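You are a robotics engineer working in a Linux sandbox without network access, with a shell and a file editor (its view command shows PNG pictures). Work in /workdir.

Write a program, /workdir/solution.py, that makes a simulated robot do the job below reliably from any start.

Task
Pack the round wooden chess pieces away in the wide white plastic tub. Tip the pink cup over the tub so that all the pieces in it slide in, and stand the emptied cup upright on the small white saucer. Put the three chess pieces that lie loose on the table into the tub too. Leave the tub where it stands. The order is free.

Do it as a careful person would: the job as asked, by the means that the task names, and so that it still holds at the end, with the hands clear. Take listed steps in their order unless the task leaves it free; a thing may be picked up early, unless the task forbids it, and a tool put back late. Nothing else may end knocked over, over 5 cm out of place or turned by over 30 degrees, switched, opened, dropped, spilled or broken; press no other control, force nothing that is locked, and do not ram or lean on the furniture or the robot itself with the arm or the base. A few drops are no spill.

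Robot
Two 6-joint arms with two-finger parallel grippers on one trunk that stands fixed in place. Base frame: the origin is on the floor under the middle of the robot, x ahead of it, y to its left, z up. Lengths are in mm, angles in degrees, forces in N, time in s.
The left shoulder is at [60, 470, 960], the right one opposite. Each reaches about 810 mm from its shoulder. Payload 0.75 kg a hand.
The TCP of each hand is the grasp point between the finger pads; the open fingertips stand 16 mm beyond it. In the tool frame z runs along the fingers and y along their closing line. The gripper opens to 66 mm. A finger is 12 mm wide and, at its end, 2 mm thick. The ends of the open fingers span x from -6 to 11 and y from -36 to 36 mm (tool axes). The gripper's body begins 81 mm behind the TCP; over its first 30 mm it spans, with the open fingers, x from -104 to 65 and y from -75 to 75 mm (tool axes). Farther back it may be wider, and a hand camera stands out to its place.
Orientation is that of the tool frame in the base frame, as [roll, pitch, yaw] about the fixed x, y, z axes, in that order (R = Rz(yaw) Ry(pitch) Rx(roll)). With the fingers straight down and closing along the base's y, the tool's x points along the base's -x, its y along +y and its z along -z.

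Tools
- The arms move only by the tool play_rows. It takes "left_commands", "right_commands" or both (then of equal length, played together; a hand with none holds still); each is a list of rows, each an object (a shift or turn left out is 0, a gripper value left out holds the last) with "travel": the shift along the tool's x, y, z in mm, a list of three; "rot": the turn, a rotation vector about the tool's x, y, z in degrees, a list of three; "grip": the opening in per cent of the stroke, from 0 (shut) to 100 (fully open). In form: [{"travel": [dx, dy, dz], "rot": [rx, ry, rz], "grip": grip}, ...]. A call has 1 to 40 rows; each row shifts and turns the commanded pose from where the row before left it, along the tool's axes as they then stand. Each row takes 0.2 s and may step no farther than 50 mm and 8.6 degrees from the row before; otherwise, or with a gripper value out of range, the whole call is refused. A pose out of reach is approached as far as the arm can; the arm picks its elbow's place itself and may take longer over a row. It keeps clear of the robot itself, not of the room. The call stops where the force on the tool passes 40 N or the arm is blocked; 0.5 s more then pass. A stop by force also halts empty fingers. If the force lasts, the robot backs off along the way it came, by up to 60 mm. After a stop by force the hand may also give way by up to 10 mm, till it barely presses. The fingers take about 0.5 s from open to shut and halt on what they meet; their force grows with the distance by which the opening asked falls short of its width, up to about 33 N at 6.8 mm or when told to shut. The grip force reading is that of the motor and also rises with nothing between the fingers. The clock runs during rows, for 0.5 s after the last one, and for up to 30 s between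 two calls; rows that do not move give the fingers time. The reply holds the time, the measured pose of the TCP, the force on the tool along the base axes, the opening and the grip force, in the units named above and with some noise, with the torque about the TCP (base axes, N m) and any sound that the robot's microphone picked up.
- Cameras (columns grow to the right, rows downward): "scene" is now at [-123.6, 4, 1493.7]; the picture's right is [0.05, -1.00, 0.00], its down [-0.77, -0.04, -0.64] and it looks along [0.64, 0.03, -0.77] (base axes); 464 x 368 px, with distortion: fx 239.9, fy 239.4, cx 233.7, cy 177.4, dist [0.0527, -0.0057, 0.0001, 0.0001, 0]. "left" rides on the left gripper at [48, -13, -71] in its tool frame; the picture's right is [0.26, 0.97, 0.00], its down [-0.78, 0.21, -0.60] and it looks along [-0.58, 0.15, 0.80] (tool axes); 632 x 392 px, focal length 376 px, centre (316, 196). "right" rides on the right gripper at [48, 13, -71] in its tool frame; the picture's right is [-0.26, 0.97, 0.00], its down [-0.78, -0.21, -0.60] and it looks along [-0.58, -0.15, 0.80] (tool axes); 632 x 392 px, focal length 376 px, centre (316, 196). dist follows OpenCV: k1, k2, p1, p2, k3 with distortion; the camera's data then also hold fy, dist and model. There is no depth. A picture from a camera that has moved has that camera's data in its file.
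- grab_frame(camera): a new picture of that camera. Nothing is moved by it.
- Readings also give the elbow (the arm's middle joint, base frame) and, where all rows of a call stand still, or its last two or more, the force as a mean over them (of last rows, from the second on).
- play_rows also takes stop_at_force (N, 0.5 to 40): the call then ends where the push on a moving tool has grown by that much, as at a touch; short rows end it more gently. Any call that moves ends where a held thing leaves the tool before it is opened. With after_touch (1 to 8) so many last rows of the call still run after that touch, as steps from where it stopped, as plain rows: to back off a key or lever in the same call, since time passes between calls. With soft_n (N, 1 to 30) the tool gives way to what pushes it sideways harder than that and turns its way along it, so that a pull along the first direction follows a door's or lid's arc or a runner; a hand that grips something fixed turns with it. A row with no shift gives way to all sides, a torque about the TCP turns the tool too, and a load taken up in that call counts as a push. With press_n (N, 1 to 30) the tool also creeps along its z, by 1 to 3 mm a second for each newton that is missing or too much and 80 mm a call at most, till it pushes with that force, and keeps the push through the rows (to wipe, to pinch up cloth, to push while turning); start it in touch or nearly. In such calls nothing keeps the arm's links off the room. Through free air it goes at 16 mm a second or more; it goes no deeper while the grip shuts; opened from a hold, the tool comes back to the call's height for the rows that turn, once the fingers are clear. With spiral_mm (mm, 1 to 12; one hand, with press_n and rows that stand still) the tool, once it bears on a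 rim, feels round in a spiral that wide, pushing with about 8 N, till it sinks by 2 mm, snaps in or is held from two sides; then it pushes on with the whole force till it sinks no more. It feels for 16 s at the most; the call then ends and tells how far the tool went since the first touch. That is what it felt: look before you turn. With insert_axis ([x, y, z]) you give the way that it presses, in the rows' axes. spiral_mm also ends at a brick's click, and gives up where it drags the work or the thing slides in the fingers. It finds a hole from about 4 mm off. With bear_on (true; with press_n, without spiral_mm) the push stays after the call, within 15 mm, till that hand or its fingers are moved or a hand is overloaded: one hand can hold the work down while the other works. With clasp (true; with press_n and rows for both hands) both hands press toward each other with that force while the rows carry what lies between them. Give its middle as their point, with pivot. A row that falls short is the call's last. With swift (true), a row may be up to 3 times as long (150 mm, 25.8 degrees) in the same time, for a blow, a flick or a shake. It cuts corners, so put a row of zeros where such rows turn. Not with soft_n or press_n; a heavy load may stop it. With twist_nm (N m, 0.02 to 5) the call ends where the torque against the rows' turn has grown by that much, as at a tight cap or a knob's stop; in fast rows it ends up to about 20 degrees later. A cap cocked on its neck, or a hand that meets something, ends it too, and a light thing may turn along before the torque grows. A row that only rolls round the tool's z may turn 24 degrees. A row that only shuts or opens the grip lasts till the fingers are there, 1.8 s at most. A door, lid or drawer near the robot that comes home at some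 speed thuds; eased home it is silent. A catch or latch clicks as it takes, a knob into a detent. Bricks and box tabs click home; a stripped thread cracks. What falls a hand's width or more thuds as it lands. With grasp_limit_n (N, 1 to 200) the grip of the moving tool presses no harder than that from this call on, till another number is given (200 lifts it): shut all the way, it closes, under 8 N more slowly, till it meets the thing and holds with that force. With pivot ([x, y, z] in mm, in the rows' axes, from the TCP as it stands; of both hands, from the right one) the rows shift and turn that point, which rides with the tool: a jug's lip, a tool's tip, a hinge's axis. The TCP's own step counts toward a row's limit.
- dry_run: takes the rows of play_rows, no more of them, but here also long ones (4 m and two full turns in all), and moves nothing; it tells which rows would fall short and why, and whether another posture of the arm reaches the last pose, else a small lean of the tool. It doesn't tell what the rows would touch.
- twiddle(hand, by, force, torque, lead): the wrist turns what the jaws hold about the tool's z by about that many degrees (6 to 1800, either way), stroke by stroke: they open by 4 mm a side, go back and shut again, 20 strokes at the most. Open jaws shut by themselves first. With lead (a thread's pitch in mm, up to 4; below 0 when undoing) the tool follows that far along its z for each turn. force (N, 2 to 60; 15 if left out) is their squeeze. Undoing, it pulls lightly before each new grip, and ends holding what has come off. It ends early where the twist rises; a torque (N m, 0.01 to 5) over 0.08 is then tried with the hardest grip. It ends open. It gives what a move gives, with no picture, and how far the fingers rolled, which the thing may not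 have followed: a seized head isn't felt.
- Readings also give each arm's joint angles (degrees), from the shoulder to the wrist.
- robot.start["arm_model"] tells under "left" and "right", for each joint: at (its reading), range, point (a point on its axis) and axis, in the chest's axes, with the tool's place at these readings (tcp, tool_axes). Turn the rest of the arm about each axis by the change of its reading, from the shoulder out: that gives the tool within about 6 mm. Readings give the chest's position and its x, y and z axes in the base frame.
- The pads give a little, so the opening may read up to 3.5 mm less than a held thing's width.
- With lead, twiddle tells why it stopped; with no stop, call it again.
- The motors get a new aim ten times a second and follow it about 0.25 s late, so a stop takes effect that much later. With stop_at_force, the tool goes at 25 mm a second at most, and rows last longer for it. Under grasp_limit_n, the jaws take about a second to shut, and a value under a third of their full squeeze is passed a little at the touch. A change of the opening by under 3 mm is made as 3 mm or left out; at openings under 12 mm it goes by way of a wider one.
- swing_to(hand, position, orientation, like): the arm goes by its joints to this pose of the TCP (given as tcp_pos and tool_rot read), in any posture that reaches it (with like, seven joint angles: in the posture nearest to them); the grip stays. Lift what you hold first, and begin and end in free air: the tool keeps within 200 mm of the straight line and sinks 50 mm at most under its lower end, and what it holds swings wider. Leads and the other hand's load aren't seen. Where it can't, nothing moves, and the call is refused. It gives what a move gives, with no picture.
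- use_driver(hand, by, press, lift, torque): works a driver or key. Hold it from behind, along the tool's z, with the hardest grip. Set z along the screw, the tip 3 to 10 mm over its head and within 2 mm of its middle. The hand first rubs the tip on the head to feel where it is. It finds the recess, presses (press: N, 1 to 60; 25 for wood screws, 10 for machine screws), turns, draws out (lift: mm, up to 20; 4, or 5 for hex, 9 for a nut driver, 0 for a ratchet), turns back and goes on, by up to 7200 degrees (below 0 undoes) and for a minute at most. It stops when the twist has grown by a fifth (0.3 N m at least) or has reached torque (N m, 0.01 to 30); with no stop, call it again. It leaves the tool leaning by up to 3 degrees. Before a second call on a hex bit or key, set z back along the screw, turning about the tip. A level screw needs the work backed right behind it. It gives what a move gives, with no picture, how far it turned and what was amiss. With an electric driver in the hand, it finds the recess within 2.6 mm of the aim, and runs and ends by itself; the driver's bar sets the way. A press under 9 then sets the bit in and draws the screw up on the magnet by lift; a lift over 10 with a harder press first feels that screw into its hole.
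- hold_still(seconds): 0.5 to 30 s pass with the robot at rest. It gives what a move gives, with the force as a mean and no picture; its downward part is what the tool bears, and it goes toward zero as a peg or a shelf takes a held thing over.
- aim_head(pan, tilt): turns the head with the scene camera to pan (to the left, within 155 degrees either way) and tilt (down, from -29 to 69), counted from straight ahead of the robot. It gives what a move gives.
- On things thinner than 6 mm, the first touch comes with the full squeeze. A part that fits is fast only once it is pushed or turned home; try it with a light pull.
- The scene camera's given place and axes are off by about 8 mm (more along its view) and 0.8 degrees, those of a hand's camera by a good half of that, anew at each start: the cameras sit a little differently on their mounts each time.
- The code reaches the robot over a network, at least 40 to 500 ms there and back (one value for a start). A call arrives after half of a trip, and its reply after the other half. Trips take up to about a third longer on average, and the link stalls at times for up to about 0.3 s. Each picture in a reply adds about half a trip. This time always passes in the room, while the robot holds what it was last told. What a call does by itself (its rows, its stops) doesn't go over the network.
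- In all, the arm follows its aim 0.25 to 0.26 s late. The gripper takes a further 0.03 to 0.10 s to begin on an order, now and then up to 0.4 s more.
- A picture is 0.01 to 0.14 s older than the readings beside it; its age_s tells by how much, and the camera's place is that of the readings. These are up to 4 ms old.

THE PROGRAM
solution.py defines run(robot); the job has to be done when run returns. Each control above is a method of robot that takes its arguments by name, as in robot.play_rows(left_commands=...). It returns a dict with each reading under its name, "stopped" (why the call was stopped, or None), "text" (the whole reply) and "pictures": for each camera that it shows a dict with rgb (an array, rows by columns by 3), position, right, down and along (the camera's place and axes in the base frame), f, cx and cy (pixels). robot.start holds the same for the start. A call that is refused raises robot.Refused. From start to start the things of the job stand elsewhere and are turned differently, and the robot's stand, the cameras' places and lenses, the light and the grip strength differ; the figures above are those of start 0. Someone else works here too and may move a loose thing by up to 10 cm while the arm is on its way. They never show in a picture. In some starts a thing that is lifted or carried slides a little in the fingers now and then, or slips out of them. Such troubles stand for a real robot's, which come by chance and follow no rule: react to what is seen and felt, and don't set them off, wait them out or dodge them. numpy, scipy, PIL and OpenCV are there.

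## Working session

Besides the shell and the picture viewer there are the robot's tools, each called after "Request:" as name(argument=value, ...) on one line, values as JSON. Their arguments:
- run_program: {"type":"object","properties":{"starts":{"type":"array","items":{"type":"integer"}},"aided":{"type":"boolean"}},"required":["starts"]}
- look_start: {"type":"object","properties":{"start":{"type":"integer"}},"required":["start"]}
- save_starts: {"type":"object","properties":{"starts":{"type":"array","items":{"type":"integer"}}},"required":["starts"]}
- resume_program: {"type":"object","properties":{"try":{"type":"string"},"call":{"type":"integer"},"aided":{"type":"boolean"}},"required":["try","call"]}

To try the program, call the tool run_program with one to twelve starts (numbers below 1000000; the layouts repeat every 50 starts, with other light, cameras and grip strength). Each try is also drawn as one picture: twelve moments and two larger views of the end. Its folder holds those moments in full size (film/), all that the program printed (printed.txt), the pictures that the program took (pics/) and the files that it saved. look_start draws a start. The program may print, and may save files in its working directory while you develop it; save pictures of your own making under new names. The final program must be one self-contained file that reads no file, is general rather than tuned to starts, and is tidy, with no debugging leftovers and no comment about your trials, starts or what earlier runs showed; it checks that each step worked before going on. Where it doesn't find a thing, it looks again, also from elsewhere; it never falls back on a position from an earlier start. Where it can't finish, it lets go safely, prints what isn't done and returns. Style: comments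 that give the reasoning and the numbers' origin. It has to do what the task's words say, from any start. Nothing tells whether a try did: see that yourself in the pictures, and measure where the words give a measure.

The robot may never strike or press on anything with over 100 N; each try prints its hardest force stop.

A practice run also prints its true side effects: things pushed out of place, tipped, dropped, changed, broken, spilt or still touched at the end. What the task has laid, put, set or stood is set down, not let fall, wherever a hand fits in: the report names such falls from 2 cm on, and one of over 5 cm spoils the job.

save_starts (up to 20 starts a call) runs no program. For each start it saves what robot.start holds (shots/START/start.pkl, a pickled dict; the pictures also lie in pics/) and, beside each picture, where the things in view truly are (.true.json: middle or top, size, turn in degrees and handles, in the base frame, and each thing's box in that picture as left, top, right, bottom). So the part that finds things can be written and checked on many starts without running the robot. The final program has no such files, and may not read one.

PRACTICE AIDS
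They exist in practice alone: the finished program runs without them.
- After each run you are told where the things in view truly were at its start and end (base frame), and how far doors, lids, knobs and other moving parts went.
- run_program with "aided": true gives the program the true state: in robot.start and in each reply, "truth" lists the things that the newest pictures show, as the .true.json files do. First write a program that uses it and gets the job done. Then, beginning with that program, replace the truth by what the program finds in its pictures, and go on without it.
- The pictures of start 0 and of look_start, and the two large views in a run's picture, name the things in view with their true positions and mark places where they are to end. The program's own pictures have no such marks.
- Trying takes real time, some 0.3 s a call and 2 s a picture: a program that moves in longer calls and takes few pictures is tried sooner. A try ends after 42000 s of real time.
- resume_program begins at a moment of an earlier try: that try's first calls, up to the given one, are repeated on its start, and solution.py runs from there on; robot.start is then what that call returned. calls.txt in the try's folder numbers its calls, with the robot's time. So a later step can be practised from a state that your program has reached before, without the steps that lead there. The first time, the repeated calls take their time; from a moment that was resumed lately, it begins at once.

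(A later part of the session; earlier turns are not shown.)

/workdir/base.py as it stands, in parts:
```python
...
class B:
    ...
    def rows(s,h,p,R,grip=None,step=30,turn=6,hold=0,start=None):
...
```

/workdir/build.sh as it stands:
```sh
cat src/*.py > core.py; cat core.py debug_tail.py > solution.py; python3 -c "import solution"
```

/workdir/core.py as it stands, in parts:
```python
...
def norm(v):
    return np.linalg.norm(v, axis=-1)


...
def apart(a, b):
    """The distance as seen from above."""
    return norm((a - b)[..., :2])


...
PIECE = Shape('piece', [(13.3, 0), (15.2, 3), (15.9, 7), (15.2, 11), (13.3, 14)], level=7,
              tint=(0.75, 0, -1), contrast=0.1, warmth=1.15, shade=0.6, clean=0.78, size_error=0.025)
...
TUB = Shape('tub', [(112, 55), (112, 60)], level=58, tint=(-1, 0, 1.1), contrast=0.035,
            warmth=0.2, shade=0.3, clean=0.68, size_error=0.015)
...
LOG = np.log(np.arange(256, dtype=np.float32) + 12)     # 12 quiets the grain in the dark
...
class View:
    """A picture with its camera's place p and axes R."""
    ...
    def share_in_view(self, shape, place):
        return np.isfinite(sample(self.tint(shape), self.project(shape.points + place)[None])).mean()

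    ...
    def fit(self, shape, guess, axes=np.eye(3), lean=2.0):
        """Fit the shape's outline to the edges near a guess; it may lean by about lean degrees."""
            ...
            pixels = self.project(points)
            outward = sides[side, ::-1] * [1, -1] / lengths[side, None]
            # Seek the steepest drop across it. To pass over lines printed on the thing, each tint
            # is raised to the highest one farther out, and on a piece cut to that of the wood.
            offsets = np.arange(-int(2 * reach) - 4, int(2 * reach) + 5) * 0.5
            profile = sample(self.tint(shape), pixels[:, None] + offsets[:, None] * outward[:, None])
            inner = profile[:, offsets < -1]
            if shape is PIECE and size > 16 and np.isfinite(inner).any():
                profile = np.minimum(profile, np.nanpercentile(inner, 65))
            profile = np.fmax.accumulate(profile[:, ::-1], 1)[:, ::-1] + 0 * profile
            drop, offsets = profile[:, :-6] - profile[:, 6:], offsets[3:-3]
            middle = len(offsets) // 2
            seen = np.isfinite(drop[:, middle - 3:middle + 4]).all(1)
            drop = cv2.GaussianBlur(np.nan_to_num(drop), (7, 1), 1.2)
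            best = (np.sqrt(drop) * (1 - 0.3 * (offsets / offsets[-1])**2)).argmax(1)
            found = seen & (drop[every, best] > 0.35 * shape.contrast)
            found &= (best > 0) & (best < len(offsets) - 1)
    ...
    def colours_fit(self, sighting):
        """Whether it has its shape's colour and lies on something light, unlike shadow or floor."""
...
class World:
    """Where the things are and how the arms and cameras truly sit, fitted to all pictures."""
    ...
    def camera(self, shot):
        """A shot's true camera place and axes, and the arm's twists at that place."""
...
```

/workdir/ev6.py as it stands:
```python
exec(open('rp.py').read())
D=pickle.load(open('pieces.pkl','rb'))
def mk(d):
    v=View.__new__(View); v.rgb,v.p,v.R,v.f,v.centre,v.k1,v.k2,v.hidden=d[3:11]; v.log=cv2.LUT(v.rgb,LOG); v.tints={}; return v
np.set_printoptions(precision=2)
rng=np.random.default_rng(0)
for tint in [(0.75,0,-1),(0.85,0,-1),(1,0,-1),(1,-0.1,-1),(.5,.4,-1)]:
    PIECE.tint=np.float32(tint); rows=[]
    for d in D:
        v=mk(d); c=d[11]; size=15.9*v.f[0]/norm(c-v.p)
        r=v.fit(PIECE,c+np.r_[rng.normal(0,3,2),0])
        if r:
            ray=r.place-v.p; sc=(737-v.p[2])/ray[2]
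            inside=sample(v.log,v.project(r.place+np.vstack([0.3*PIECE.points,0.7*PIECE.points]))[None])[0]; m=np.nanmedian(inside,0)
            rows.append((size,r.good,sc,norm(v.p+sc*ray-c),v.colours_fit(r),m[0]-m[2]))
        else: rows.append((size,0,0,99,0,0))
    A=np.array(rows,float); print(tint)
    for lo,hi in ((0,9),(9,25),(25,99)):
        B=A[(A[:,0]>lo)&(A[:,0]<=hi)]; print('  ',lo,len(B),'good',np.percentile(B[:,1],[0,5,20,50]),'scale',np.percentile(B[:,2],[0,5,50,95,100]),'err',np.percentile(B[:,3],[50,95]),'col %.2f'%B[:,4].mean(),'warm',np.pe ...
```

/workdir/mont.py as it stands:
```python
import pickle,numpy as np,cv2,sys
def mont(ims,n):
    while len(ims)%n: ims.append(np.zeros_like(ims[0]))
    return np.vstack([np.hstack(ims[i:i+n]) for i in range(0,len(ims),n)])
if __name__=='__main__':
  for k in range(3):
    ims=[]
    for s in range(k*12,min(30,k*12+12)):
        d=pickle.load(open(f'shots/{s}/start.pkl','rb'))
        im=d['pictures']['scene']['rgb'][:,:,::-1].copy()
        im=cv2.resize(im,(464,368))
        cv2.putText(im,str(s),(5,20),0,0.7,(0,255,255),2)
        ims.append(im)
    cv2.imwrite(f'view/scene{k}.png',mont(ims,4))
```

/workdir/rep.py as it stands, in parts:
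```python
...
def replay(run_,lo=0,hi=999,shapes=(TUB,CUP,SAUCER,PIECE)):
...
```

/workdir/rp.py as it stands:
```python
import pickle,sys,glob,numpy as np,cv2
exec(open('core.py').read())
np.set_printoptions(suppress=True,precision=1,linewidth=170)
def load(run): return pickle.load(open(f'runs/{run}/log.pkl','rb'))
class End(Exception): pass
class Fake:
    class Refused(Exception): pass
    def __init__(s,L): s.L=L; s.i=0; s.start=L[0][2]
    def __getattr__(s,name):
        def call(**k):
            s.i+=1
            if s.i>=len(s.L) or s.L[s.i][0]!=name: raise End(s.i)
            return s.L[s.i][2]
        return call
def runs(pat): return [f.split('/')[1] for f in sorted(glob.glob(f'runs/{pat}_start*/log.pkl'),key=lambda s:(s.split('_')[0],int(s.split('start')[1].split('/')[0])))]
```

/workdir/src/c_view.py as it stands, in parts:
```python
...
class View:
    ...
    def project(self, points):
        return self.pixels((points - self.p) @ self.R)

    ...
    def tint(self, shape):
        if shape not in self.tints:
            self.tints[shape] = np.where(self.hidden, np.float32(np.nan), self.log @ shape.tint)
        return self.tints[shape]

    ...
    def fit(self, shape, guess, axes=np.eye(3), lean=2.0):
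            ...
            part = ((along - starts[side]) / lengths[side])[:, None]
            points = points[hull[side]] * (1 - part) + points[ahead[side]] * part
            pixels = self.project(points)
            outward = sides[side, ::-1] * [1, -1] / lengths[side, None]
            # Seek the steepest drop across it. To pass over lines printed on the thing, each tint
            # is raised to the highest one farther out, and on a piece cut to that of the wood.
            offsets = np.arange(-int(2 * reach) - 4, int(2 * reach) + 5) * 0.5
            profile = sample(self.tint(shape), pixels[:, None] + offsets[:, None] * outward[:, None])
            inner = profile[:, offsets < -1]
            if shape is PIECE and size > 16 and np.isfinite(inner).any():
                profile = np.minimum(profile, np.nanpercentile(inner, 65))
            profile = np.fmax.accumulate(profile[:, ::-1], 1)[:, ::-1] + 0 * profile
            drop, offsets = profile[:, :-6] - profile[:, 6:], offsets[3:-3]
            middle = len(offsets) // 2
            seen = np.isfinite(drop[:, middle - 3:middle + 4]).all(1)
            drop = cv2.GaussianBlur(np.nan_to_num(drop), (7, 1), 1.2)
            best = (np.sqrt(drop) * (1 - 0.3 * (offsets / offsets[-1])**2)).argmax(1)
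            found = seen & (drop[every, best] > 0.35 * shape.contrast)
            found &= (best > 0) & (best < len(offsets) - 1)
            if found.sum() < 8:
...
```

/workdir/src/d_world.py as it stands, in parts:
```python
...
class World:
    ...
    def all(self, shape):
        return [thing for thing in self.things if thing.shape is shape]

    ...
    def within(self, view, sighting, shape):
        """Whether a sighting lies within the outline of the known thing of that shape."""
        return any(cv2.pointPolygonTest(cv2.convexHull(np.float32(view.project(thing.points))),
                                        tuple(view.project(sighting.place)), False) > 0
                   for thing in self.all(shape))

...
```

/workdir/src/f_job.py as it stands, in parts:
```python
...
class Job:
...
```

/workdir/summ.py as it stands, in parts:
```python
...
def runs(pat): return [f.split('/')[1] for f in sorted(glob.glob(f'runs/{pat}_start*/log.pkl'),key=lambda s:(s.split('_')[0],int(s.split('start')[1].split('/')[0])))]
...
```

```bash
cd /workdir && ls && ls tries 2>/dev/null | tail -30; cat summ.py rep.py shw.py
```

```text
an1.py
an2.py
an3.py
an4.py
an5.py
an6.py
an7.py
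an8.py
an9.py
base.py
base2.py
build.sh
core.py
cups.pkl
dbg1.py
debug_tail.py
deck.pkl
dist.py
ends.py
ev1.py
ev2.py
ev3.py
ev4.py
ev5.py
ev6.py
ev7.py
ev8.py
ev9.py
exp1.py
exp2.py
exp3.py
exp4.py
exp5.py
fing.pkl
fing.py
g1.py
held.py
kin.py
lag.py
lag10.py
lag2.py
lag3.py
lag4.py
lag9.pkl
lag9.py
mont.py
moves.py
obs.pkl
old
pics
pieces.pkl
plantest.py
rep.py
rp.py
runs
shots
show.py
shw.py
solution.py
src
st1.py
start0
summ.py
survey.py
t1.py
view
vis0.py
vis1.py
import pickle,sys,glob,numpy as np
def runs(pat): return [f.split('/')[1] for f in sorted(glob.glob(f'runs/{pat}_start*/log.pkl'),key=lambda s:(s.split('_')[0],int(s.split('start')[1].split('/')[0])))]
for pat in sys.argv[1:]:
  for run in runs(pat):
    L=pickle.load(open(f'runs/{run}/log.pkl','rb')); s=''; last={}; fmax=0; t=0; snd=[]
    for i,(n,k,o) in enumerate(L):
        for x in o.get('truth',[]): last[x['name']]=x
        if n=='grab_frame': s+=k['camera'][0]
        elif n!='start':
            t=o['clock']; g=[r.get('grip') for a,b in k.items() if 'commands' in a for r in b]
            s+='!' if o['stopped'] else 'G' if 0 in g else '.'
            if any('out of reach' in a for a in o): s+='#'
            fmax=max(fmax,*[np.linalg.norm(o[h+'_wrist_force']) for h in ('left','right')])
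            snd+=[(i,str(v)[:30]) for a,v in o.items() if 'sound' in a or 'heard' in a]
    cup=last.get('plastic cup',{})
    print(run[4:],'t%.0f f%.0f tilt%s'%(t,fmax,cup.get('tilt')),s,snd or '',open(f'runs/{run}/printed.txt').read().replace('\n',' | ').replace('Done. | ','')[:200])
exec(open('rp.py').read())
def replay(run_,lo=0,hi=999,shapes=(TUB,CUP,SAUCER,PIECE)):
    L=load(run_); F=Fake(L); J=Job(F); look=J.look
    def mylook(cam):
        sh=look(cam)
        if lo<=F.i<=hi:
            T=[t for t in L[F.i][2].get('truth',[])]
            s=''
            for t,v,_ in sh.sightings:
                if t.shape in shapes:
                    e=min((t.foot[:2]-np.array(x['centre'][:2]) for x in T),key=norm,default=np.zeros(2))
                    s+=' %s#%d(%d,%d) e%.0f,%.0f d%d%s'%(t.shape.name[0],(t.index-31)//2,*t.foot[:2],*e,norm(v),' tilt%.0f h%.0f'%(np.degrees(np.arccos(min(1,t.axes[2,2]))),t.height) if t.height>40 and t.shape is CUP else '')
            print(F.i,cam,s,'packed',sh.packed)
        return sh
    J.look=mylook
    try:
        for _ in range(3):
            for step,most in ((J.pieces_step,20),(J.let_go,3),(J.cup_step,14),(J.let_go,3),(J.look_over,3)): J.persist(step,most)
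            if not J.undone(): break
    except End as e: print('end',e)
    return J
if __name__=='__main__': replay(sys.argv[1],*map(int,sys.argv[2:4]))
# shw.py RUN:i RUN:i ... -> view/m.png with masks tinted
exec(open('rep.py').read().split("if __name__")[0])
import io,contextlib
from mont import mont
ims=[]; cache={}
for a in sys.argv[2:]:
    run_,i=a.split(':'); i=int(i)
    if run_ not in cache:
        with contextlib.redirect_stdout(io.StringIO()): cache[run_]=replay(run_)
    L=load(run_); k=sum(n=='grab_frame' for n,_,_ in L[:i+1]); shots=cache[run_].world.shots
    if 2+k<len(shots):
        v=shots[2+k].view; im=v.rgb[:,:,::-1].copy()
        cs,_=cv2.findContours(v.hidden,cv2.RETR_LIST,cv2.CHAIN_APPROX_NONE); cv2.drawContours(im,cs,-1,(255,128,0),1)
    else: im=list(L[i][2]['pictures'].values())[0]['rgb'][:,:,::-1].copy()
    if im.shape[1]<600: im=im[90:286,76:392]
    im=cv2.resize(im,(632,392)); cv2.putText(im,a[4:],(5,20),0,0.6,(0,255,255),2); ims.append(im)
cv2.imwrite('view/m.png',mont(ims,int(sys.argv[1])))
```

```bash
cd /workdir && cat rp.py; cat ev7.py | head -60; python3 summ.py 013; python3 rep.py 013_start2 10 40
```

```text
import pickle,sys,glob,numpy as np,cv2
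exec(open('core.py').read())
np.set_printoptions(suppress=True,precision=1,linewidth=170)
def load(run): return pickle.load(open(f'runs/{run}/log.pkl','rb'))
class End(Exception): pass
class Fake:
    class Refused(Exception): pass
    def __init__(s,L): s.L=L; s.i=0; s.start=L[0][2]
    def __getattr__(s,name):
        def call(**k):
            s.i+=1
            if s.i>=len(s.L) or s.L[s.i][0]!=name: raise End(s.i)
            return s.L[s.i][2]
        return call
def runs(pat): return [f.split('/')[1] for f in sorted(glob.glob(f'runs/{pat}_start*/log.pkl'),key=lambda s:(s.split('_')[0],int(s.split('start')[1].split('/')[0])))]
exec(open('ev6.py').read().split('for tint')[0])
from mont import mont
ims=[]
for d in D:
    v=mk(d); c=d[11]; size=15.9*v.f[0]/norm(c-v.p)
    if size<25: continue
    r=v.fit(PIECE,c)
    if r and r.good>0.85 and abs((737-v.p[2])/(r.place-v.p)[2]-1)<.06: continue
    u=v.project(c).astype(int); pad=lambda a:cv2.copyMakeBorder(a,70,70,70,70,0)[u[1]:u[1]+140,u[0]:u[0]+140]
    a=cv2.resize(pad(v.rgb[:,:,::-1].copy()),None,fx=2,fy=2); t=np.nan_to_num(v.tint(PIECE)); t=pad(t); t0=np.median(t[:5]); b=cv2.cvtColor(cv2.resize(np.uint8(np.clip((t-t0)*150+60,0,255)),None,fx=2,fy=2),cv2.COLOR_GRAY2BGR)
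    if r:
        h=cv2.convexHull(((v.project(PIECE.points+r.place)-u+70+.25)*2).astype(np.int32)); cv2.polylines(b,[h],True,(0,255,0),1)
    ims.append(np.vstack([a,b]))
print(len(ims)); cv2.imwrite('view/m.png',mont(ims[:14],7))
start2 t222 f22 tilt0 .llG.lr..l.l!.ls.l.lG.l..s.ls.l.s.ls.l.s.ls.l.s.ls.l.s.ls.l.s.l.l.lG.l.rl..l.lG.rl..l.sl.ls.l.s.ls.l.s.ls.l.s.ls.l.s.ls.l.s.ls.l.s.ls.l.s.ls.l.s.ls.l.s.ls.l.ssl.ls.l.s.ls.l.s.ls.l.s.ls.l.s.ls.l.s.ls.l.s.ls.l.s.ls.l.ls.l.s.ls.l.ssl  Stopped: stopped in row 4 (left hand): the force on the tool passed its limit at 40 N (the readings are from after the stop); the commanded pose is now the measured one | Not done: 1 loose piece(s) no
start3 t58 f29 tilt1 .r.rrG.r..lG.lr..rG.rl..l.lG.l.rsl..l.sl  
start4 t86 f35 tilt6 .rrG.rl..rrG!.s.rG.rl..s.r.slr.r.r.r.r.r.lG.lr..l.lG.l.rsl..l.sl  Stopped: the piece slipped out of the right hand | 
start7 t77 f31 tilt2 .rrG.rl..rG.rl..s.r.slr.r.r.r.r.r.r.rG.r..l.lG.l.rsl..l.sl  
start8 t57 f28 tilt1 .llG.l..rG.rl..rG.r..l.llG.l.rsl..l.sl  
start9 t66 f31 tilt1 .lG.l..l.l.lG.l..rG.rl..l.lG.l.rsl..l.lG.rsl..l.sl  
start10 t64 f29 tilt0 .lG.l..rG.r..s.r.slr.r.rs.r.s.rG.rl..l.lG.l.rsl..l.sl  
start11 t55 f25 tilt3 .rG.r..rG.rl..rG.rl..l.lG.l.rsl..l.sl  
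start14 t54 f29 tilt0 s.lG.lr..lG.lr..rG..lG.l..l.lG.l.rl..l.sl  
start15 t58 f24 tilt0 .rrG.r..rG.r..s.r.rG.r..l.lG.l.rsl..l.sl  
start16 t82 f34 tilt0 .rrG.rl..rG.rl..s.r.slr.r.r.rG.rl..l.lG.l.rsl..l.sl  
start17 t57 f27 tilt1 .l.lG.l..rG.rl..s.rG.rl..lG.l.rl..l.sl  
10 left  p#4(459,-66) e5,2 d221 packed 0
12 left  p#4(457,-65) e3,4 d138 packed 0
Stopped: stopped in row 4 (left hand): the force on the tool passed its limit at 40 N (the readings are from after the stop); the commanded pose is now the measured one
15 left  packed 0
16 scene  s#2(350,302) e1,2 d932 packed 0
18 left  p#6(357,19) e2,2 d265 packed 1
20 left  p#6(357,18) e2,1 d153 packed 0
23 left  t#0(542,82) e2,1 d158 packed 1
26 scene  t#0(542,81) e2,1 d971 c#1(451,252) e1,3 d958 s#2(349,302) e1,1 d943 p#7(456,-70) e4,2 d960 packed 0
28 left  packed 0
29 scene  s#2(349,302) e1,1 d934 packed 0
31 left  packed 1
33 scene  t#0(543,82) e2,1 d962 c#1(451,252) e1,3 d967 s#2(349,302) e1,1 d917 p#8(456,-70) e4,2 d956 packed 0
35 left  packed 0
36 scene  s#2(349,302) e1,1 d931 packed 0
38 left  packed 1
40 scene  t#0(543,82) e2,1 d962 c#1(451,252) e1,2 d962 s#2(349,302) e1,1 d919 p#9(455,-70) e4,2 d957 packed 0
```

```bash
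cd /workdir && python3 shw.py 2 013_start2:15 013_start2:28 013_start2:31 013_start9:37
```

```text
(no output)
```

View /workdir/view/m.png

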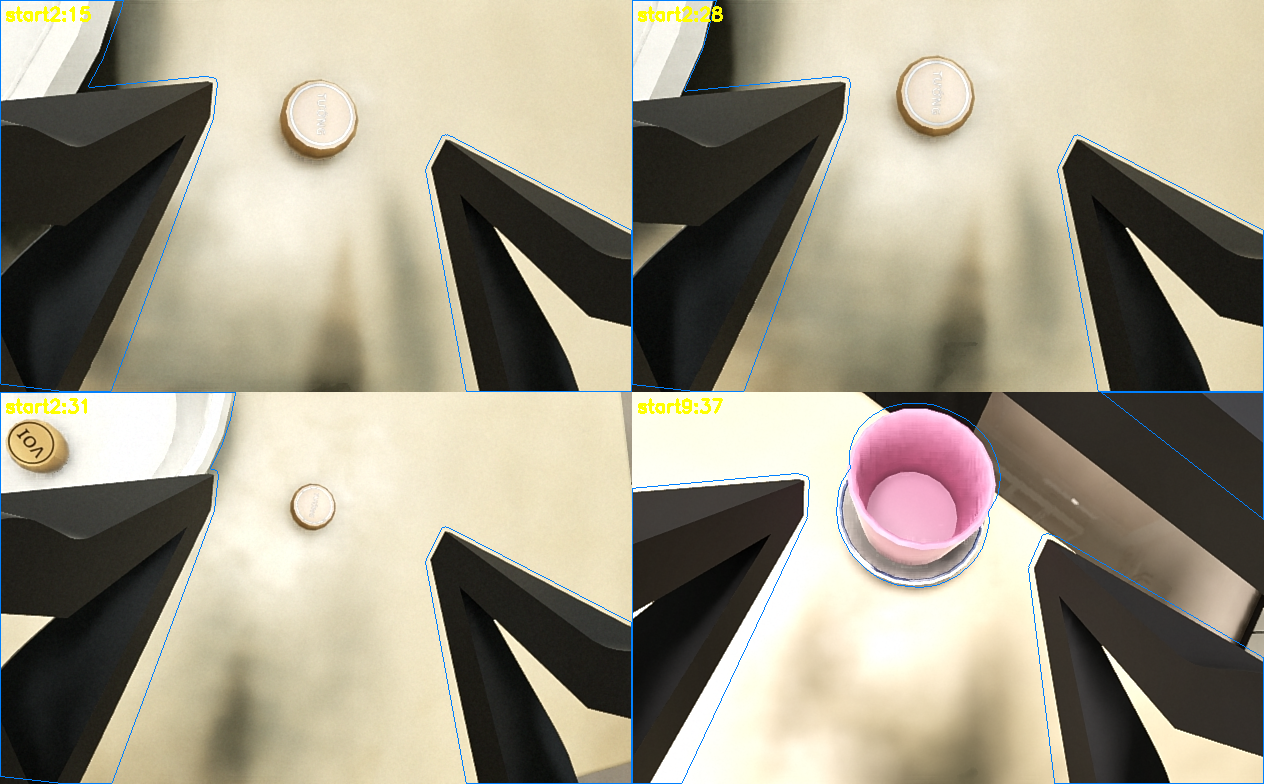

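```bash
cd /workdir && cat ev5.py ev6.py; cat g1.py; cat moves.py; python3 moves.py 013_start2 | head -30
```

```text
exec(open('rp.py').read())
import io,contextlib
# collect (view, true piece place) for every piece truly in view & on table in hand pictures
D=[]
for run_ in runs('009')+runs('008'):
    L=load(run_); F=Fake(L); job=Job(F); W=job.world; prep=W.prepare; T={}
    def myprep(cam,pic):
        sh=prep(cam,pic); sh.i=F.i; sh.hid=sh.view.hidden.copy(); return sh
    W.prepare=myprep
    with contextlib.redirect_stdout(io.StringIO()):
      try:
        job.survey()
        for _ in range(6):
            if W.all(PIECE): job.pack_piece()
        job.empty_cup()
      except (End,Stopped): pass
    for sh in W.shots:
        T={t['name']:t for t in L[sh.i][2]['truth']}; P={t['name']:t for t in L[max(sh.i-1,0)][2]['truth']}
        v=sh.view; v.p,v.R,_=W.camera(sh); v.hidden=sh.hid; v.tints={}
        for n,t in T.items():
            c=np.array(t['centre'],float)
            if 'chess' in n and abs(c[2]-737)<1.5 and n in P and norm(c-P[n]['centre'])<2:
                u=v.project(c)
                if v.share_in_view(PIECE,c)>0.9: D.append((run_,sh.i,sh.camera,v.rgb,v.p,v.R,v.f,v.centre,v.k1,v.k2,v.hidden,c,n))
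pickle.dump(D,open('pieces.pkl','wb')); print(len(D))
exec(open('rp.py').read())
D=pickle.load(open('pieces.pkl','rb'))
def mk(d):
    v=View.__new__(View); v.rgb,v.p,v.R,v.f,v.centre,v.k1,v.k2,v.hidden=d[3:11]; v.log=cv2.LUT(v.rgb,LOG); v.tints={}; return v
np.set_printoptions(precision=2)
rng=np.random.default_rng(0)
for tint in [(0.75,0,-1),(0.85,0,-1),(1,0,-1),(1,-0.1,-1),(.5,.4,-1)]:
    PIECE.tint=np.float32(tint); rows=[]
    for d in D:
        v=mk(d); c=d[11]; size=15.9*v.f[0]/norm(c-v.p)
        r=v.fit(PIECE,c+np.r_[rng.normal(0,3,2),0])
        if r:
            ray=r.place-v.p; sc=(737-v.p[2])/ray[2]
            inside=sample(v.log,v.project(r.place+np.vstack([0.3*PIECE.points,0.7*PIECE.points]))[None])[0]; m=np.nanmedian(inside,0)
            rows.append((size,r.good,sc,norm(v.p+sc*ray-c),v.colours_fit(r),m[0]-m[2]))
        else: rows.append((size,0,0,99,0,0))
    A=np.array(rows,float); print(tint)
    for lo,hi in ((0,9),(9,25),(25,99)):
        B=A[(A[:,0]>lo)&(A[:,0]<=hi)]; print('  ',lo,len(B),'good',np.percentile(B[:,1],[0,5,20,50]),'scale',np.percentile(B[:,2],[0,5,50,95,100]),'err',np.percentile(B[:,3],[50,95]),'col %.2f'%B[:,4].mean(),'warm',np.percentile(B[:,5],[50,100]))
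exec(open('rep.py').read().split("if __name__")[0])
import io,contextlib
grip=Job.grip; out=[]
def mygrip(J,arm,thing,width,**o):
    goal=arm.goal; p0,R0=arm.pose(goal); H=about(2,heading_of(p0-arm.shoulder))
    try: return grip(J,arm,thing,width,**o)
    finally:
        F=J.robot; r=F.L[F.i][2]; p,R=arm.pose(arm.joints)
        out.append('%s%s reach%d tilt%2.0f err%s dq%s F%s table%.1f'%(thing.shape.name[0],arm.name[0],apart(p,arm.shoulder),np.degrees(np.arccos(min(1,-R0[2,2]))),(p-p0)@H,(arm.joints-goal)[:3],np.round(np.array(r[arm.name+'_wrist_force'])@H).astype(int),J.world.table))
Job.grip=mygrip
for run_ in runs(sys.argv[1]):
    out.clear()
    with contextlib.redirect_stdout(io.StringIO()): replay(run_)
    print(run_[4:],'\n   '.join(['']+out))
import pickle,sys,numpy as np
np.set_printoptions(suppress=True,precision=1,linewidth=170)
def load(run): return pickle.load(open(f'runs/{run}/log.pkl','rb'))
short=lambda n:n.replace(' chess piece','').replace('plastic ','').replace('coconut ','').replace('dipping ','')
for run in sys.argv[1:]:
    L=load(run); last={}; print('==',run)
    for i,(n,k,o) in enumerate(L):
        ch=[]
        for t in o.get('truth',[]):
            c=np.array(t['centre']); nm=short(t['name'])
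            if nm in last and np.linalg.norm(c-last[nm])>1.9: ch.append('%s %s%s'%(nm,c.astype(int),' tilt%d'%t['tilt'] if t.get('tilt') else ''))
            if nm not in last or np.linalg.norm(c-last[nm])>1.9: last[nm]=c
        if n=='grab_frame': d=k['camera']
        elif n=='start': d=''
        else: d='%s t%.1f L%s w%.0f R%s w%.0f %s'%({a[0]:len(b) for a,b in k.items() if 'commands' in a},o['clock'],np.array(o['left_tcp_pos']).astype(int),o['left_gripper_width'],np.array(o['right_tcp_pos']).astype(int),o['right_gripper_width'],o['stopped'] or '')
        print(i,n[:4],d,'|',' ; '.join(ch), {k_:v for k_,v in o.items() if 'sound' in k_ or 'heard' in k_} or '')
== 013_start2
0 star  |  
1 play {'l': 5, 'r': 5} t2.0 L[279  59 786] w66 R[ 330 -400 1010] w66  | detergent tablet [720  90 743] ; detergent tablet [720  10 743] 
2 grab left | detergent tablet [720  50 743] ; detergent tablet [720  90 743] ; detergent tablet [720  10 743] 
3 grab left | detergent tablet [720  50 743] ; detergent tablet [720  90 743] ; detergent tablet [720  10 743] 
4 play {'l': 4} t4.4 L[274  42 747] w29 R[ 329 -403 1008] w66  | black elephant [272  41 737] ; detergent tablet [720  50 743] ; detergent tablet [720  10 743] 
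5 play {'l': 7} t6.4 L[508  94 829] w29 R[ 328 -403 1008] w66  | black elephant [507  92 820] tilt6 ; detergent tablet [720  90 743] ; detergent tablet [720  50 743] ; detergent tablet [720  10 743] 
6 grab left | detergent tablet [720  90 743] ; detergent tablet [720  50 743] ; detergent tablet [720  10 743] 
7 grab right | detergent tablet [720  90 743] ; detergent tablet [720  50 743] ; detergent tablet [720  10 743] 
8 play {'l': 4} t8.4 L[511  94 751] w44 R[ 328 -404 1008] w66  | black elephant [511  93 741] ; detergent tablet [720  90 743] ; detergent tablet [720  50 743] ; detergent tablet [720  10 743] 
9 play {'l': 8} t10.7 L[353  27 791] w66 R[ 328 -404 1008] w66  | detergent tablet [720  50 743] ; detergent tablet [720  90 743] 
10 grab left | detergent tablet [720  10 743] ; detergent tablet [720  50 743] ; detergent tablet [720  90 743] 
11 play {'l': 8} t13.2 L[427 -45 775] w66 R[ 328 -404 1008] w66  | detergent tablet [720  10 743] ; detergent tablet [720  50 743] ; detergent tablet [720  90 743] 
12 grab left | detergent tablet [720  10 743] ; detergent tablet [720  50 743] ; detergent tablet [720  90 743] 
13 play {'l': 4} t14.7 L[450 -56 743] w66 R[ 328 -404 1008] w66 stopped in row 4 (left hand): the force on the tool passed its limit at 40 N (the readings are from after the stop); the commanded pose is now the measured one | black general [452 -73 737] ; detergent tablet [720  10 743] ; detergent tablet [720  50 743] ; detergent tablet [720  90 743] 
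14 play {'l': 4} t16.3 L[432 -48 793] w66 R[ 328 -404 1008] w66  | detergent tablet [720  10 743] ; detergent tablet [720  50 743] ; detergent tablet [720  90 743] 
15 grab left | detergent tablet [720  10 743] ; detergent tablet [720  50 743] ; detergent tablet [720  90 743] 
16 grab scene | detergent tablet [720  10 743] ; detergent tablet [720  50 743] ; detergent tablet [720  90 743] 
17 play {'l': 2} t17.9 L[415 -38 900] w66 R[ 328 -404 1008] w66  | detergent tablet [720  10 743] ; detergent tablet [720  50 743] ; detergent tablet [720  90 743] 
18 grab left | detergent tablet [720  10 743] ; detergent tablet [720  50 743] ; detergent tablet [720  90 743] 
19 play {'l': 3} t19.5 L[358  18 802] w66 R[ 328 -404 1007] w66  | detergent tablet [720  10 743] ; detergent tablet [720  50 743] ; detergent tablet [720  90 743] 
20 grab left | detergent tablet [720  10 743] ; detergent tablet [720  50 743] ; detergent tablet [720  90 743] 
21 play {'l': 4} t21.7 L[348  17 756] w29 R[ 328 -404 1007] w66  | red horse [355  16 737] ; detergent tablet [720  10 743] ; detergent tablet [720  50 743] ; detergent tablet [720  90 743] 
22 play {'l': 7} t23.8 L[554  97 850] w29 R[ 328 -404 1007] w66  | red horse [565  91 834] tilt12 ; detergent tablet [720  50 743] ; detergent tablet [720  10 743] 
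23 grab left | detergent tablet [720  90 743] ; detergent tablet [720  50 743] ; detergent tablet [720  10 743] 
24 play {'l': 5} t25.9 L[553  98 768] w44 R[ 328 -404 1007] w66  | red horse [565  91 741] ; detergent tablet [720  90 743] ; detergent tablet [720  50 743] ; detergent tablet [720  10 743] 
25 play {'l': 3} t27.1 L[555  97 848] w44 R[ 328 -404 1007] w66  | detergent tablet [720  90 743] ; detergent tablet [720  50 743] ; detergent tablet [720  10 743] 
26 grab scene | detergent tablet [720  90 743] ; detergent tablet [720  50 743] ; detergent tablet [720  10 743] 
27 play {'l': 4} t28.9 L[426 -56 798] w66 R[ 328 -404 1007] w66  | detergent tablet [720  50 743] ; detergent tablet [720  90 743] 
28 grab left | detergent tablet [720  10 743] ; detergent tablet [720  50 743] ; detergent tablet [720  90 743] Traceback (most recent call last):
  File "/workdir/moves.py", line 16, in <module>
    print(i,n[:4],d,'|',' ; '.join(ch), {k_:v for k_,v in o.items() if 'sound' in k_ or 'heard' in k_} or '')
    ~~~~~^^^^^^^^^^^^^^^^^^^^^^^^^^^^^^^^^^^^^^^^^^^^^^^^^^^^^^^^^^^^^^^^^^^^^^^^^^^^^^^^^^^^^^^^^^^^^^^^^^^^
BrokenPipeError: [Errno 32] Broken pipe
```

```bash
cd /workdir && cat > ev10.py <<'EOF'
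exec(open('rep.py').read().split("if __name__")[0])
import io,contextlib
D=pickle.load(open('pieces.pkl','rb')); n0=len(D)
prep=World.prepare
for run_ in runs('013'):
    L=load(run_); idx=[0,0,0]+[i for i,(n,_,_) in enumerate(L) if n=='grab_frame']
    def myprep(W,cam,pic):
        sh=prep(W,cam,pic); sh.hid=sh.view.hidden.copy(); return sh
    World.prepare=myprep
    with contextlib.redirect_stdout(io.StringIO()): J=replay(run_)
    W=J.world
    for i,sh in list(zip(idx,W.shots))[:28]:
        T={t['name']:t for t in L[i][2]['truth']}; P={t['name']:t for t in L[max(i-1,0)][2]['truth']}
        v=sh.view; v.p,v.R,_=W.camera(sh); v.hidden=sh.hid; v.tints={}
        for n,t in T.items():
            c=np.array(t['centre'],float)
            if 'chess' in n and abs(c[2]-737)<1.5 and n in P and norm(c-P[n]['centre'])<2:
                if v.share_in_view(PIECE,c)>0.9: D.append((run_,i,sh.camera,v.rgb,v.p,v.R,v.f,v.centre,v.k1,v.k2,v.hidden,c,n))
pickle.dump(D,open('pieces2.pkl','wb')); print(n0,len(D))
EOF
python3 ev10.py; cp core.py core_013.py
cat > ev11.py <<'EOF'
import sys
src=open('core.py').read()
old="profile = np.minimum(profile, np.nanpercentile(inner, 65))"
assert old in src
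import pickle,numpy as np,cv2
D=pickle.load(open('pieces2.pkl','rb'))
np.set_printoptions(precision=2,suppress=True,linewidth=170)
import warnings; warnings.simplefilter('ignore')
for new in [old]+["profile = np.minimum(profile, np.fmax(np.nanpercentile(inner, 65), np.nanmedian(profile[:, -1]) + %s))"%k for k in (0.15,0.25,0.35,0.5)]+['pass']:
    G={}; exec(src.replace(old,new),G); globals().update({k:G[k] for k in ('View','LOG','PIECE','norm','sample')})
    def mk(d):
        v=View.__new__(View); v.rgb,v.p,v.R,v.f,v.centre,v.k1,v.k2,v.hidden=d[3:11]; v.log=cv2.LUT(v.rgb,LOG); v.tints={}; return v
    rng=np.random.default_rng(0); rows=[]
    for d in D:
        v=mk(d); c=d[11]; size=15.9*v.f[0]/norm(c-v.p)
        if size<16: continue
        for rep in range(2):
            r=v.fit(PIECE,c+np.r_[rng.normal(0,3,2),0])
            if r:
                ray=r.place-v.p; sc=(737-v.p[2])/ray[2]
                rows.append((size,r.good,sc,norm(v.p+sc*ray-c),v.colours_fit(r),d[0]=='013_start2'))
            else: rows.append((size,0,0,99,0,d[0]=='013_start2'))
    A=np.array(rows,float); print(new[-60:])
    for nm,B in (('16-25',A[(A[:,0]<=25)&(A[:,5]==0)]),('25+',A[(A[:,0]>25)&(A[:,5]==0)]),('glare',A[A[:,5]==1])):
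        print('  ',nm,len(B),'good',np.percentile(B[:,1],[0,2,5,20,50]),'scale',np.percentile(B[:,2],[0,2,50,98,100]),'err',np.percentile(B[:,3],[50,95,100]),'col %.2f'%B[:,4].mean())
EOF
python3 ev11.py
```

```text
143 281
profile = np.minimum(profile, np.nanpercentile(inner, 65))
   16-25 16 good [0.78 0.78 0.78 0.99 1.  ] scale [0.99 0.99 0.99 1.01 1.01] err [2.4  8.24 8.25] col 1.00
   25+ 180 good [0.   0.75 0.81 0.92 0.98] scale [0.   0.98 1.   1.04 1.05] err [ 2.98  7.49 99.  ] col 0.95
   glare 34 good [0.   0.   0.   0.   0.81] scale [0.   0.   1.   1.07 1.09] err [ 3.19 99.   99.  ] col 0.50
percentile(inner, 65), np.nanmedian(profile[:, -1]) + 0.15))
   16-25 16 good [0.78 0.78 0.78 0.99 1.  ] scale [0.99 0.99 0.99 1.01 1.01] err [2.4  8.24 8.25] col 1.00
   25+ 180 good [0.72 0.76 0.84 0.92 0.98] scale [0.98 0.98 1.   1.04 1.05] err [2.98 7.47 8.67] col 0.96
   glare 34 good [0.69 0.69 0.77 0.98 1.  ] scale [0.99 0.99 1.01 1.06 1.06] err [2.84 3.22 3.26] col 0.88
percentile(inner, 65), np.nanmedian(profile[:, -1]) + 0.25))
   16-25 16 good [0.78 0.78 0.78 0.99 1.  ] scale [0.99 0.99 0.99 1.01 1.01] err [2.4  8.24 8.25] col 1.00
   25+ 180 good [0.72 0.76 0.84 0.92 0.98] scale [0.98 0.98 1.   1.04 1.05] err [2.98 7.47 8.67] col 0.96
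   glare 34 good [0.68 0.69 0.77 0.98 1.  ] scale [0.99 0.99 1.01 1.06 1.06] err [2.84 3.22 3.26] col 0.88
percentile(inner, 65), np.nanmedian(profile[:, -1]) + 0.35))
   16-25 16 good [0.78 0.78 0.78 0.99 1.  ] scale [0.99 0.99 0.99 1.01 1.01] err [2.4  8.24 8.25] col 1.00
   25+ 180 good [0.72 0.76 0.84 0.92 0.98] scale [0.98 0.98 1.   1.04 1.05] err [2.98 7.47 8.67] col 0.96
   glare 34 good [0.68 0.69 0.77 0.98 1.  ] scale [0.99 0.99 1.01 1.06 1.06] err [2.84 3.22 3.26] col 0.88
npercentile(inner, 65), np.nanmedian(profile[:, -1]) + 0.5))
   16-25 16 good [0.77 0.77 0.77 0.99 1.  ] scale [0.98 0.98 0.99 1.01 1.01] err [2.4  8.24 8.25] col 1.00
   25+ 180 good [0.72 0.76 0.82 0.92 0.98] scale [0.79 0.98 1.   1.04 1.04] err [2.97 7.48 8.67] col 0.96
   glare 34 good [0.73 0.73 0.78 0.98 1.  ] scale [0.99 0.99 1.01 1.06 1.06] err [2.84 3.22 3.26] col 0.88
pass
   16-25 16 good [0.74 0.74 0.75 0.96 0.97] scale [0.79 0.84 0.99 1.01 1.01] err [2.28 8.03 8.04] col 1.00
   25+ 180 good [0.39 0.58 0.65 0.76 0.87] scale [0.76 0.79 0.98 1.02 1.02] err [3.06 7.66 8.59] col 0.97
   glare 34 good [0.74 0.76 0.77 0.92 1.  ] scale [0.81 0.91 1.   1.04 1.04] err [2.87 3.21 3.25] col 0.85
```

```bash
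cd /workdir && python3 - <<'EOF'
p='src/c_view.py'; s=open(p).read()
old="""            inner = profile[:, offsets < -1]
            if shape is PIECE and size > 16 and np.isfinite(inner).any():
                profile = np.minimum(profile, np.nanpercentile(inner, 65))
"""
new="""            inner, outer = profile[:, offsets < -1], profile[:, -1]
            if shape is PIECE and size > 16 and np.isfinite(outer).any():
                wood = np.nanpercentile(np.c_[inner, outer], 65)
                profile = np.minimum(profile, max(wood, np.nanmedian(outer) + 0.25))
"""
assert old in s; open(p,'w').write(s.replace(old,new))
EOF
sh build.sh; cat > ev12.py <<'EOF'
exec(open('rp.py').read())
D=pickle.load(open('pieces2.pkl','rb'))
def mk(d):
    v=View.__new__(View); v.rgb,v.p,v.R,v.f,v.centre,v.k1,v.k2,v.hidden=d[3:11]; v.log=cv2.LUT(v.rgb,LOG); v.tints={}; return v
from mont import mont
ims=[]
for d in D:
    v=mk(d); c=d[11]; size=15.9*v.f[0]/norm(c-v.p)
    if size<16: continue
    r=v.fit(PIECE,c)
    if r and r.good>0.86 and abs((737-v.p[2])/(r.place-v.p)[2]-1)<.045: continue
    u=v.project(c).astype(int); pad=lambda a:cv2.copyMakeBorder(a,70,70,70,70,0)[u[1]:u[1]+140,u[0]:u[0]+140]
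    a=cv2.resize(pad(v.rgb[:,:,::-1].copy()),None,fx=1.5,fy=1.5); t=np.nan_to_num(v.tint(PIECE)); t=pad(t); t0=np.median(t[:5]); b=cv2.cvtColor(cv2.resize(np.uint8(np.clip((t-t0)*150+60,0,255)),None,fx=1.5,fy=1.5),cv2.COLOR_GRAY2BGR)
    if r:
        h=cv2.convexHull(((v.project(PIECE.points+r.place)-u+70+.25)*1.5).astype(np.int32)); cv2.polylines(b,[h],True,(0,255,0),1)
        cv2.putText(a,'%s:%d %.2f %.2f'%(d[0][-2:],d[1],r.good,(737-v.p[2])/(r.place-v.p)[2]),(3,15),0,0.5,(255,0,0),1)
    ims.append(np.vstack([a,b]))
print(len(ims)); cv2.imwrite('view/m.png',mont(ims[:14],7))
EOF
python3 ev12.py
```

```text
14
```

View /workdir/view/m.png

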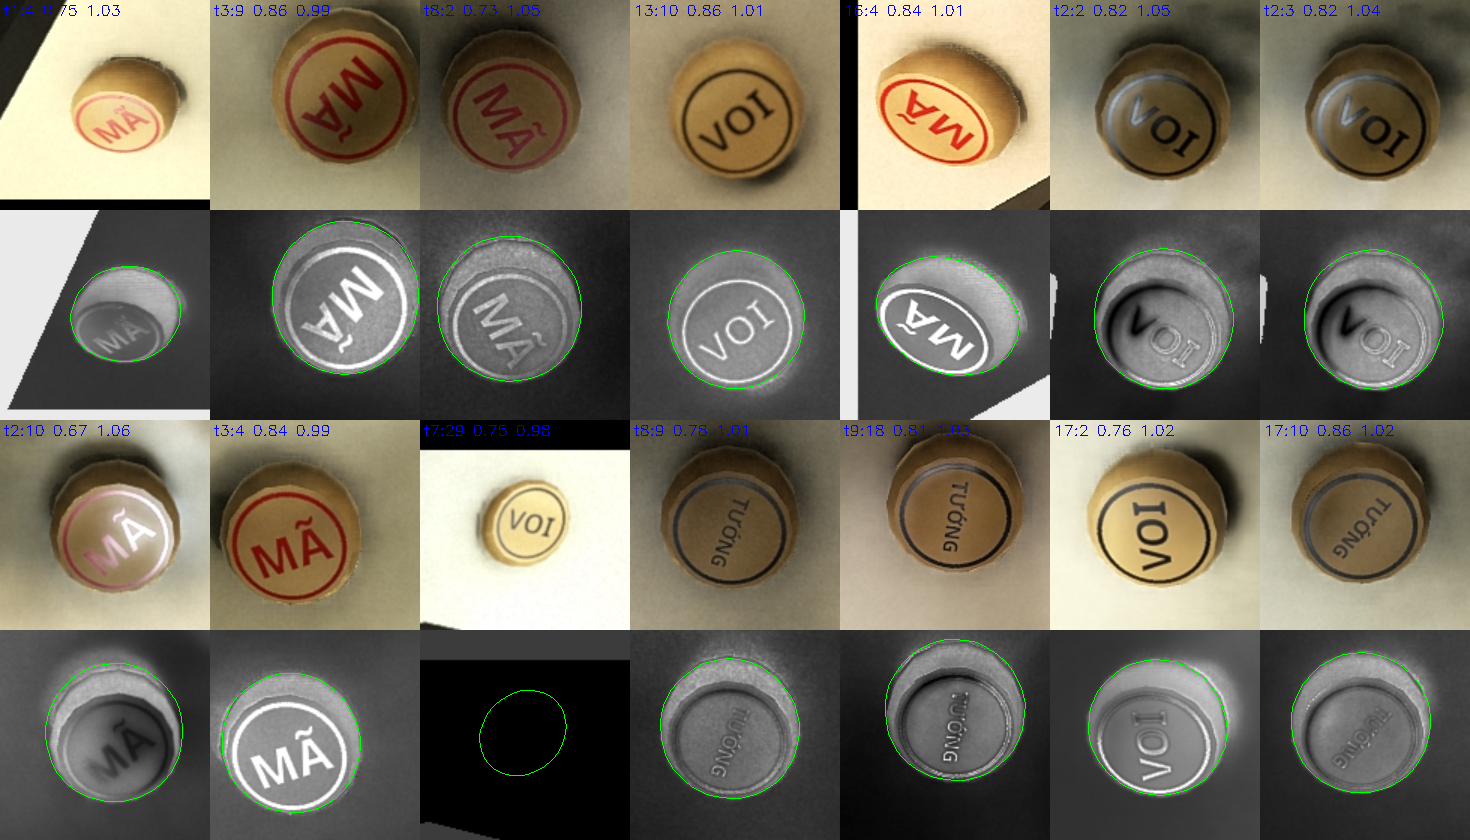

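```bash
cd /workdir && cat > ev13.py <<'EOF'
# all scene pictures at the starts: piece sightings vs truth
exec(open('rp.py').read())
import json,os
S=[]
for f in sorted(glob.glob('shots/*/start.pkl'),key=lambda s:int(s.split('/')[1])):
    k=int(f.split('/')[1]); st=pickle.load(open(f,'rb'))
    tj=glob.glob(f'shots/{k}/pics/*scene*.true.json') or glob.glob(f'shots/{k}/*scene*.true.json')
    T=json.load(open(tj[0])); S.append((k,st,T))
print(len(S),str(S[0][2])[:300])
EOF
python3 ev13.py; ls shots | tr '\n' ' '; ls shots/0 shots/0/pics
```

```text
30 {'time_s': 0.0, 'things': [{'name': 'plastic cup', 'centre': [400.0, 200.0, 755.0], 'size': [64.0, 64.0, 50.0], 'yaw': 90.0, 'tilt': 0, 'foot_top_z': [730.0, 780.0], 'box': [180, 183, 198, 204]}, {'name': 'coconut basin', 'centre': [498.0, -2.0, 760.0], 'size': [213.0, 213.0, 61.0], 'yaw': -107.0, '
0 1 10 11 12 13 14 15 16 17 18 19 2 20 21 22 23 24 25 26 27 28 29 3 4 5 6 7 8 9 shots/0:
pics
start.pkl

shots/0/pics:
000_left.json
000_left.png
000_left.true.json
000_right.json
000_right.png
000_right.true.json
000_scene.json
000_scene.png
000_scene.true.json
```

```bash
cd /workdir && cat > ev13.py <<'EOF'
exec(open('rp.py').read())
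import json,os
from mont import mont
S=[]
for f in sorted(glob.glob('shots/*/start.pkl'),key=lambda s:int(s.split('/')[1])):
    k=int(f.split('/')[1]); S.append((k,pickle.load(open(f,'rb')),json.load(open(f'shots/{k}/pics/000_scene.true.json'))['things']))
class R: pass
sight=World.sight
def mysight(W,shot,shape):
    r=sight(W,shot,shape)
    if shape is PIECE: shot.raw=r
    return r
World.sight=mysight
for k,st,T in S:
    r=R(); r.start=st; J=Job(r); W=J.world
    P=[np.array(t['centre']) for t in T if 'chess' in t['name'] and t['centre'][2]<739 and not any('cup' in u['name'] and apart(np.array(u['centre']),np.array(t['centre']))<30 for u in T)]
    s='%2d n%d '%(k,len(W.all(PIECE)))
    for p in P:
        m=[n for n in W.shots[0].raw if apart(n.settled,p)<25]
        s+=' (%d,%d)'%tuple(p[:2])+('%.2f/%.2f'%(m[0].seen,m[0].good) if m else '----')+('' if any(apart(t.place,p)<25 for t in W.all(PIECE)) else '*')
    for sh in W.shots:
        for n in sh.raw:
            if not any(apart(n.settled,p)<25 for p in P) and not W.within(sh.view,n,TUB): s+='  FALSE %s(%d,%d)%.2f/%.2f'%(sh.camera[0],*n.settled[:2],n.seen,n.good)
    print(s)
EOF
python3 ev13.py
```

```text
 0 n3  (573,-273)0.62/1.00 (364,-176)1.00/1.00 (330,-42)1.00/1.00
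 1 n3  (567,-307)1.00/1.00 (272,-107)1.00/1.00 (340,25)1.00/1.00  FALSE r(537,-291)1.00/1.00
 2 n3  (454,-69)1.00/1.00 (272,43)1.00/1.00 (355,18)1.00/1.00  FALSE r(480,-67)1.00/1.00
 3 n3  (431,-204)1.00/1.00 (355,5)1.00/1.00 (280,-109)1.00/1.00
 4 n2  (516,-217)1.00/1.00 (306,-77)1.00/1.00 (247,55)----*  FALSE s(397,238)0.54/0.85  FALSE r(538,-229)1.00/1.00
 5 n3  (585,-215)1.00/1.00 (421,-260)1.00/1.00 (293,-29)1.00/1.00
 6 n3  (418,-151)1.00/1.00 (433,-82)1.00/1.00 (354,4)1.00/1.00
 7 n2  (502,-329)1.00/1.00 (243,-201)0.46/0.91* (310,-101)1.00/1.00  FALSE r(531,-339)1.00/1.00  FALSE r(335,-109)0.45/1.00
 8 n3  (396,-276)1.00/1.00 (485,-137)1.00/1.00 (308,-37)1.00/1.00
 9 n3  (371,-207)1.00/1.00 (283,-105)1.00/1.00 (375,159)1.00/1.00
10 n2  (341,-222)1.00/1.00 (236,-198)----* (268,-98)0.83/1.00
11 n3  (487,-212)1.00/1.00 (347,-175)1.00/1.00 (326,-93)1.00/1.00
12 n3  (416,106)1.00/1.00 (502,78)1.00/1.00 (569,27)1.00/1.00  FALSE l(544,90)1.00/1.00  FALSE l(449,112)1.00/1.00  FALSE l(622,42)1.00/0.97
13 n2  (414,-234)1.00/1.00 (346,-190)1.00/1.00 (246,-3)0.54/1.00*  FALSE l(427,162)0.50/0.80
14 n3  (515,-229)1.00/1.00 (335,-3)1.00/1.00 (398,66)1.00/1.00
15 n2  (377,-210)1.00/1.00 (241,-31)0.58/1.00* (289,-8)1.00/1.00
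16 n2  (417,-210)1.00/1.00 (253,-55)0.54/1.00* (406,-104)1.00/1.00
17 n2  (511,-179)1.00/1.00 (302,-58)1.00/1.00 (222,3)----*
18 n3  (496,-223)1.00/1.00 (385,-254)1.00/1.00 (362,-16)1.00/1.00
19 n2  (485,-187)1.00/1.00 (237,-41)----* (395,-77)1.00/1.00  FALSE r(461,-177)1.00/1.00
20 n3  (411,-236)1.00/1.00 (278,-85)0.83/1.00 (325,-157)1.00/1.00
21 n2  (521,-231)1.00/1.00 (324,-127)1.00/1.00 (253,38)0.71/1.00*
22 n3  (568,-207)---- (326,-65)1.00/1.00 (404,89)1.00/1.00
23 n3  (383,-186)1.00/0.88 (266,-135)1.00/1.00 (443,-75)1.00/0.83
24 n3  (517,-237)1.00/1.00 (251,-196)1.00/1.00 (406,-149)1.00/1.00
25 n3  (582,-202)---- (345,-173)1.00/1.00 (369,-76)1.00/1.00
26 n3  (485,-279)1.00/1.00 (356,-117)1.00/1.00 (486,15)1.00/1.00
27 n3  (594,-205)1.00/1.00 (301,-168)1.00/1.00 (355,-3)1.00/0.92
28 n2  (429,-186)1.00/1.00 (251,-42)0.54/1.00* (366,17)1.00/1.00
29 n3  (469,-193)1.00/1.00 (274,-27)1.00/1.00 (332,-61)1.00/1.00  FALSE s(395,238)0.50/0.92
```

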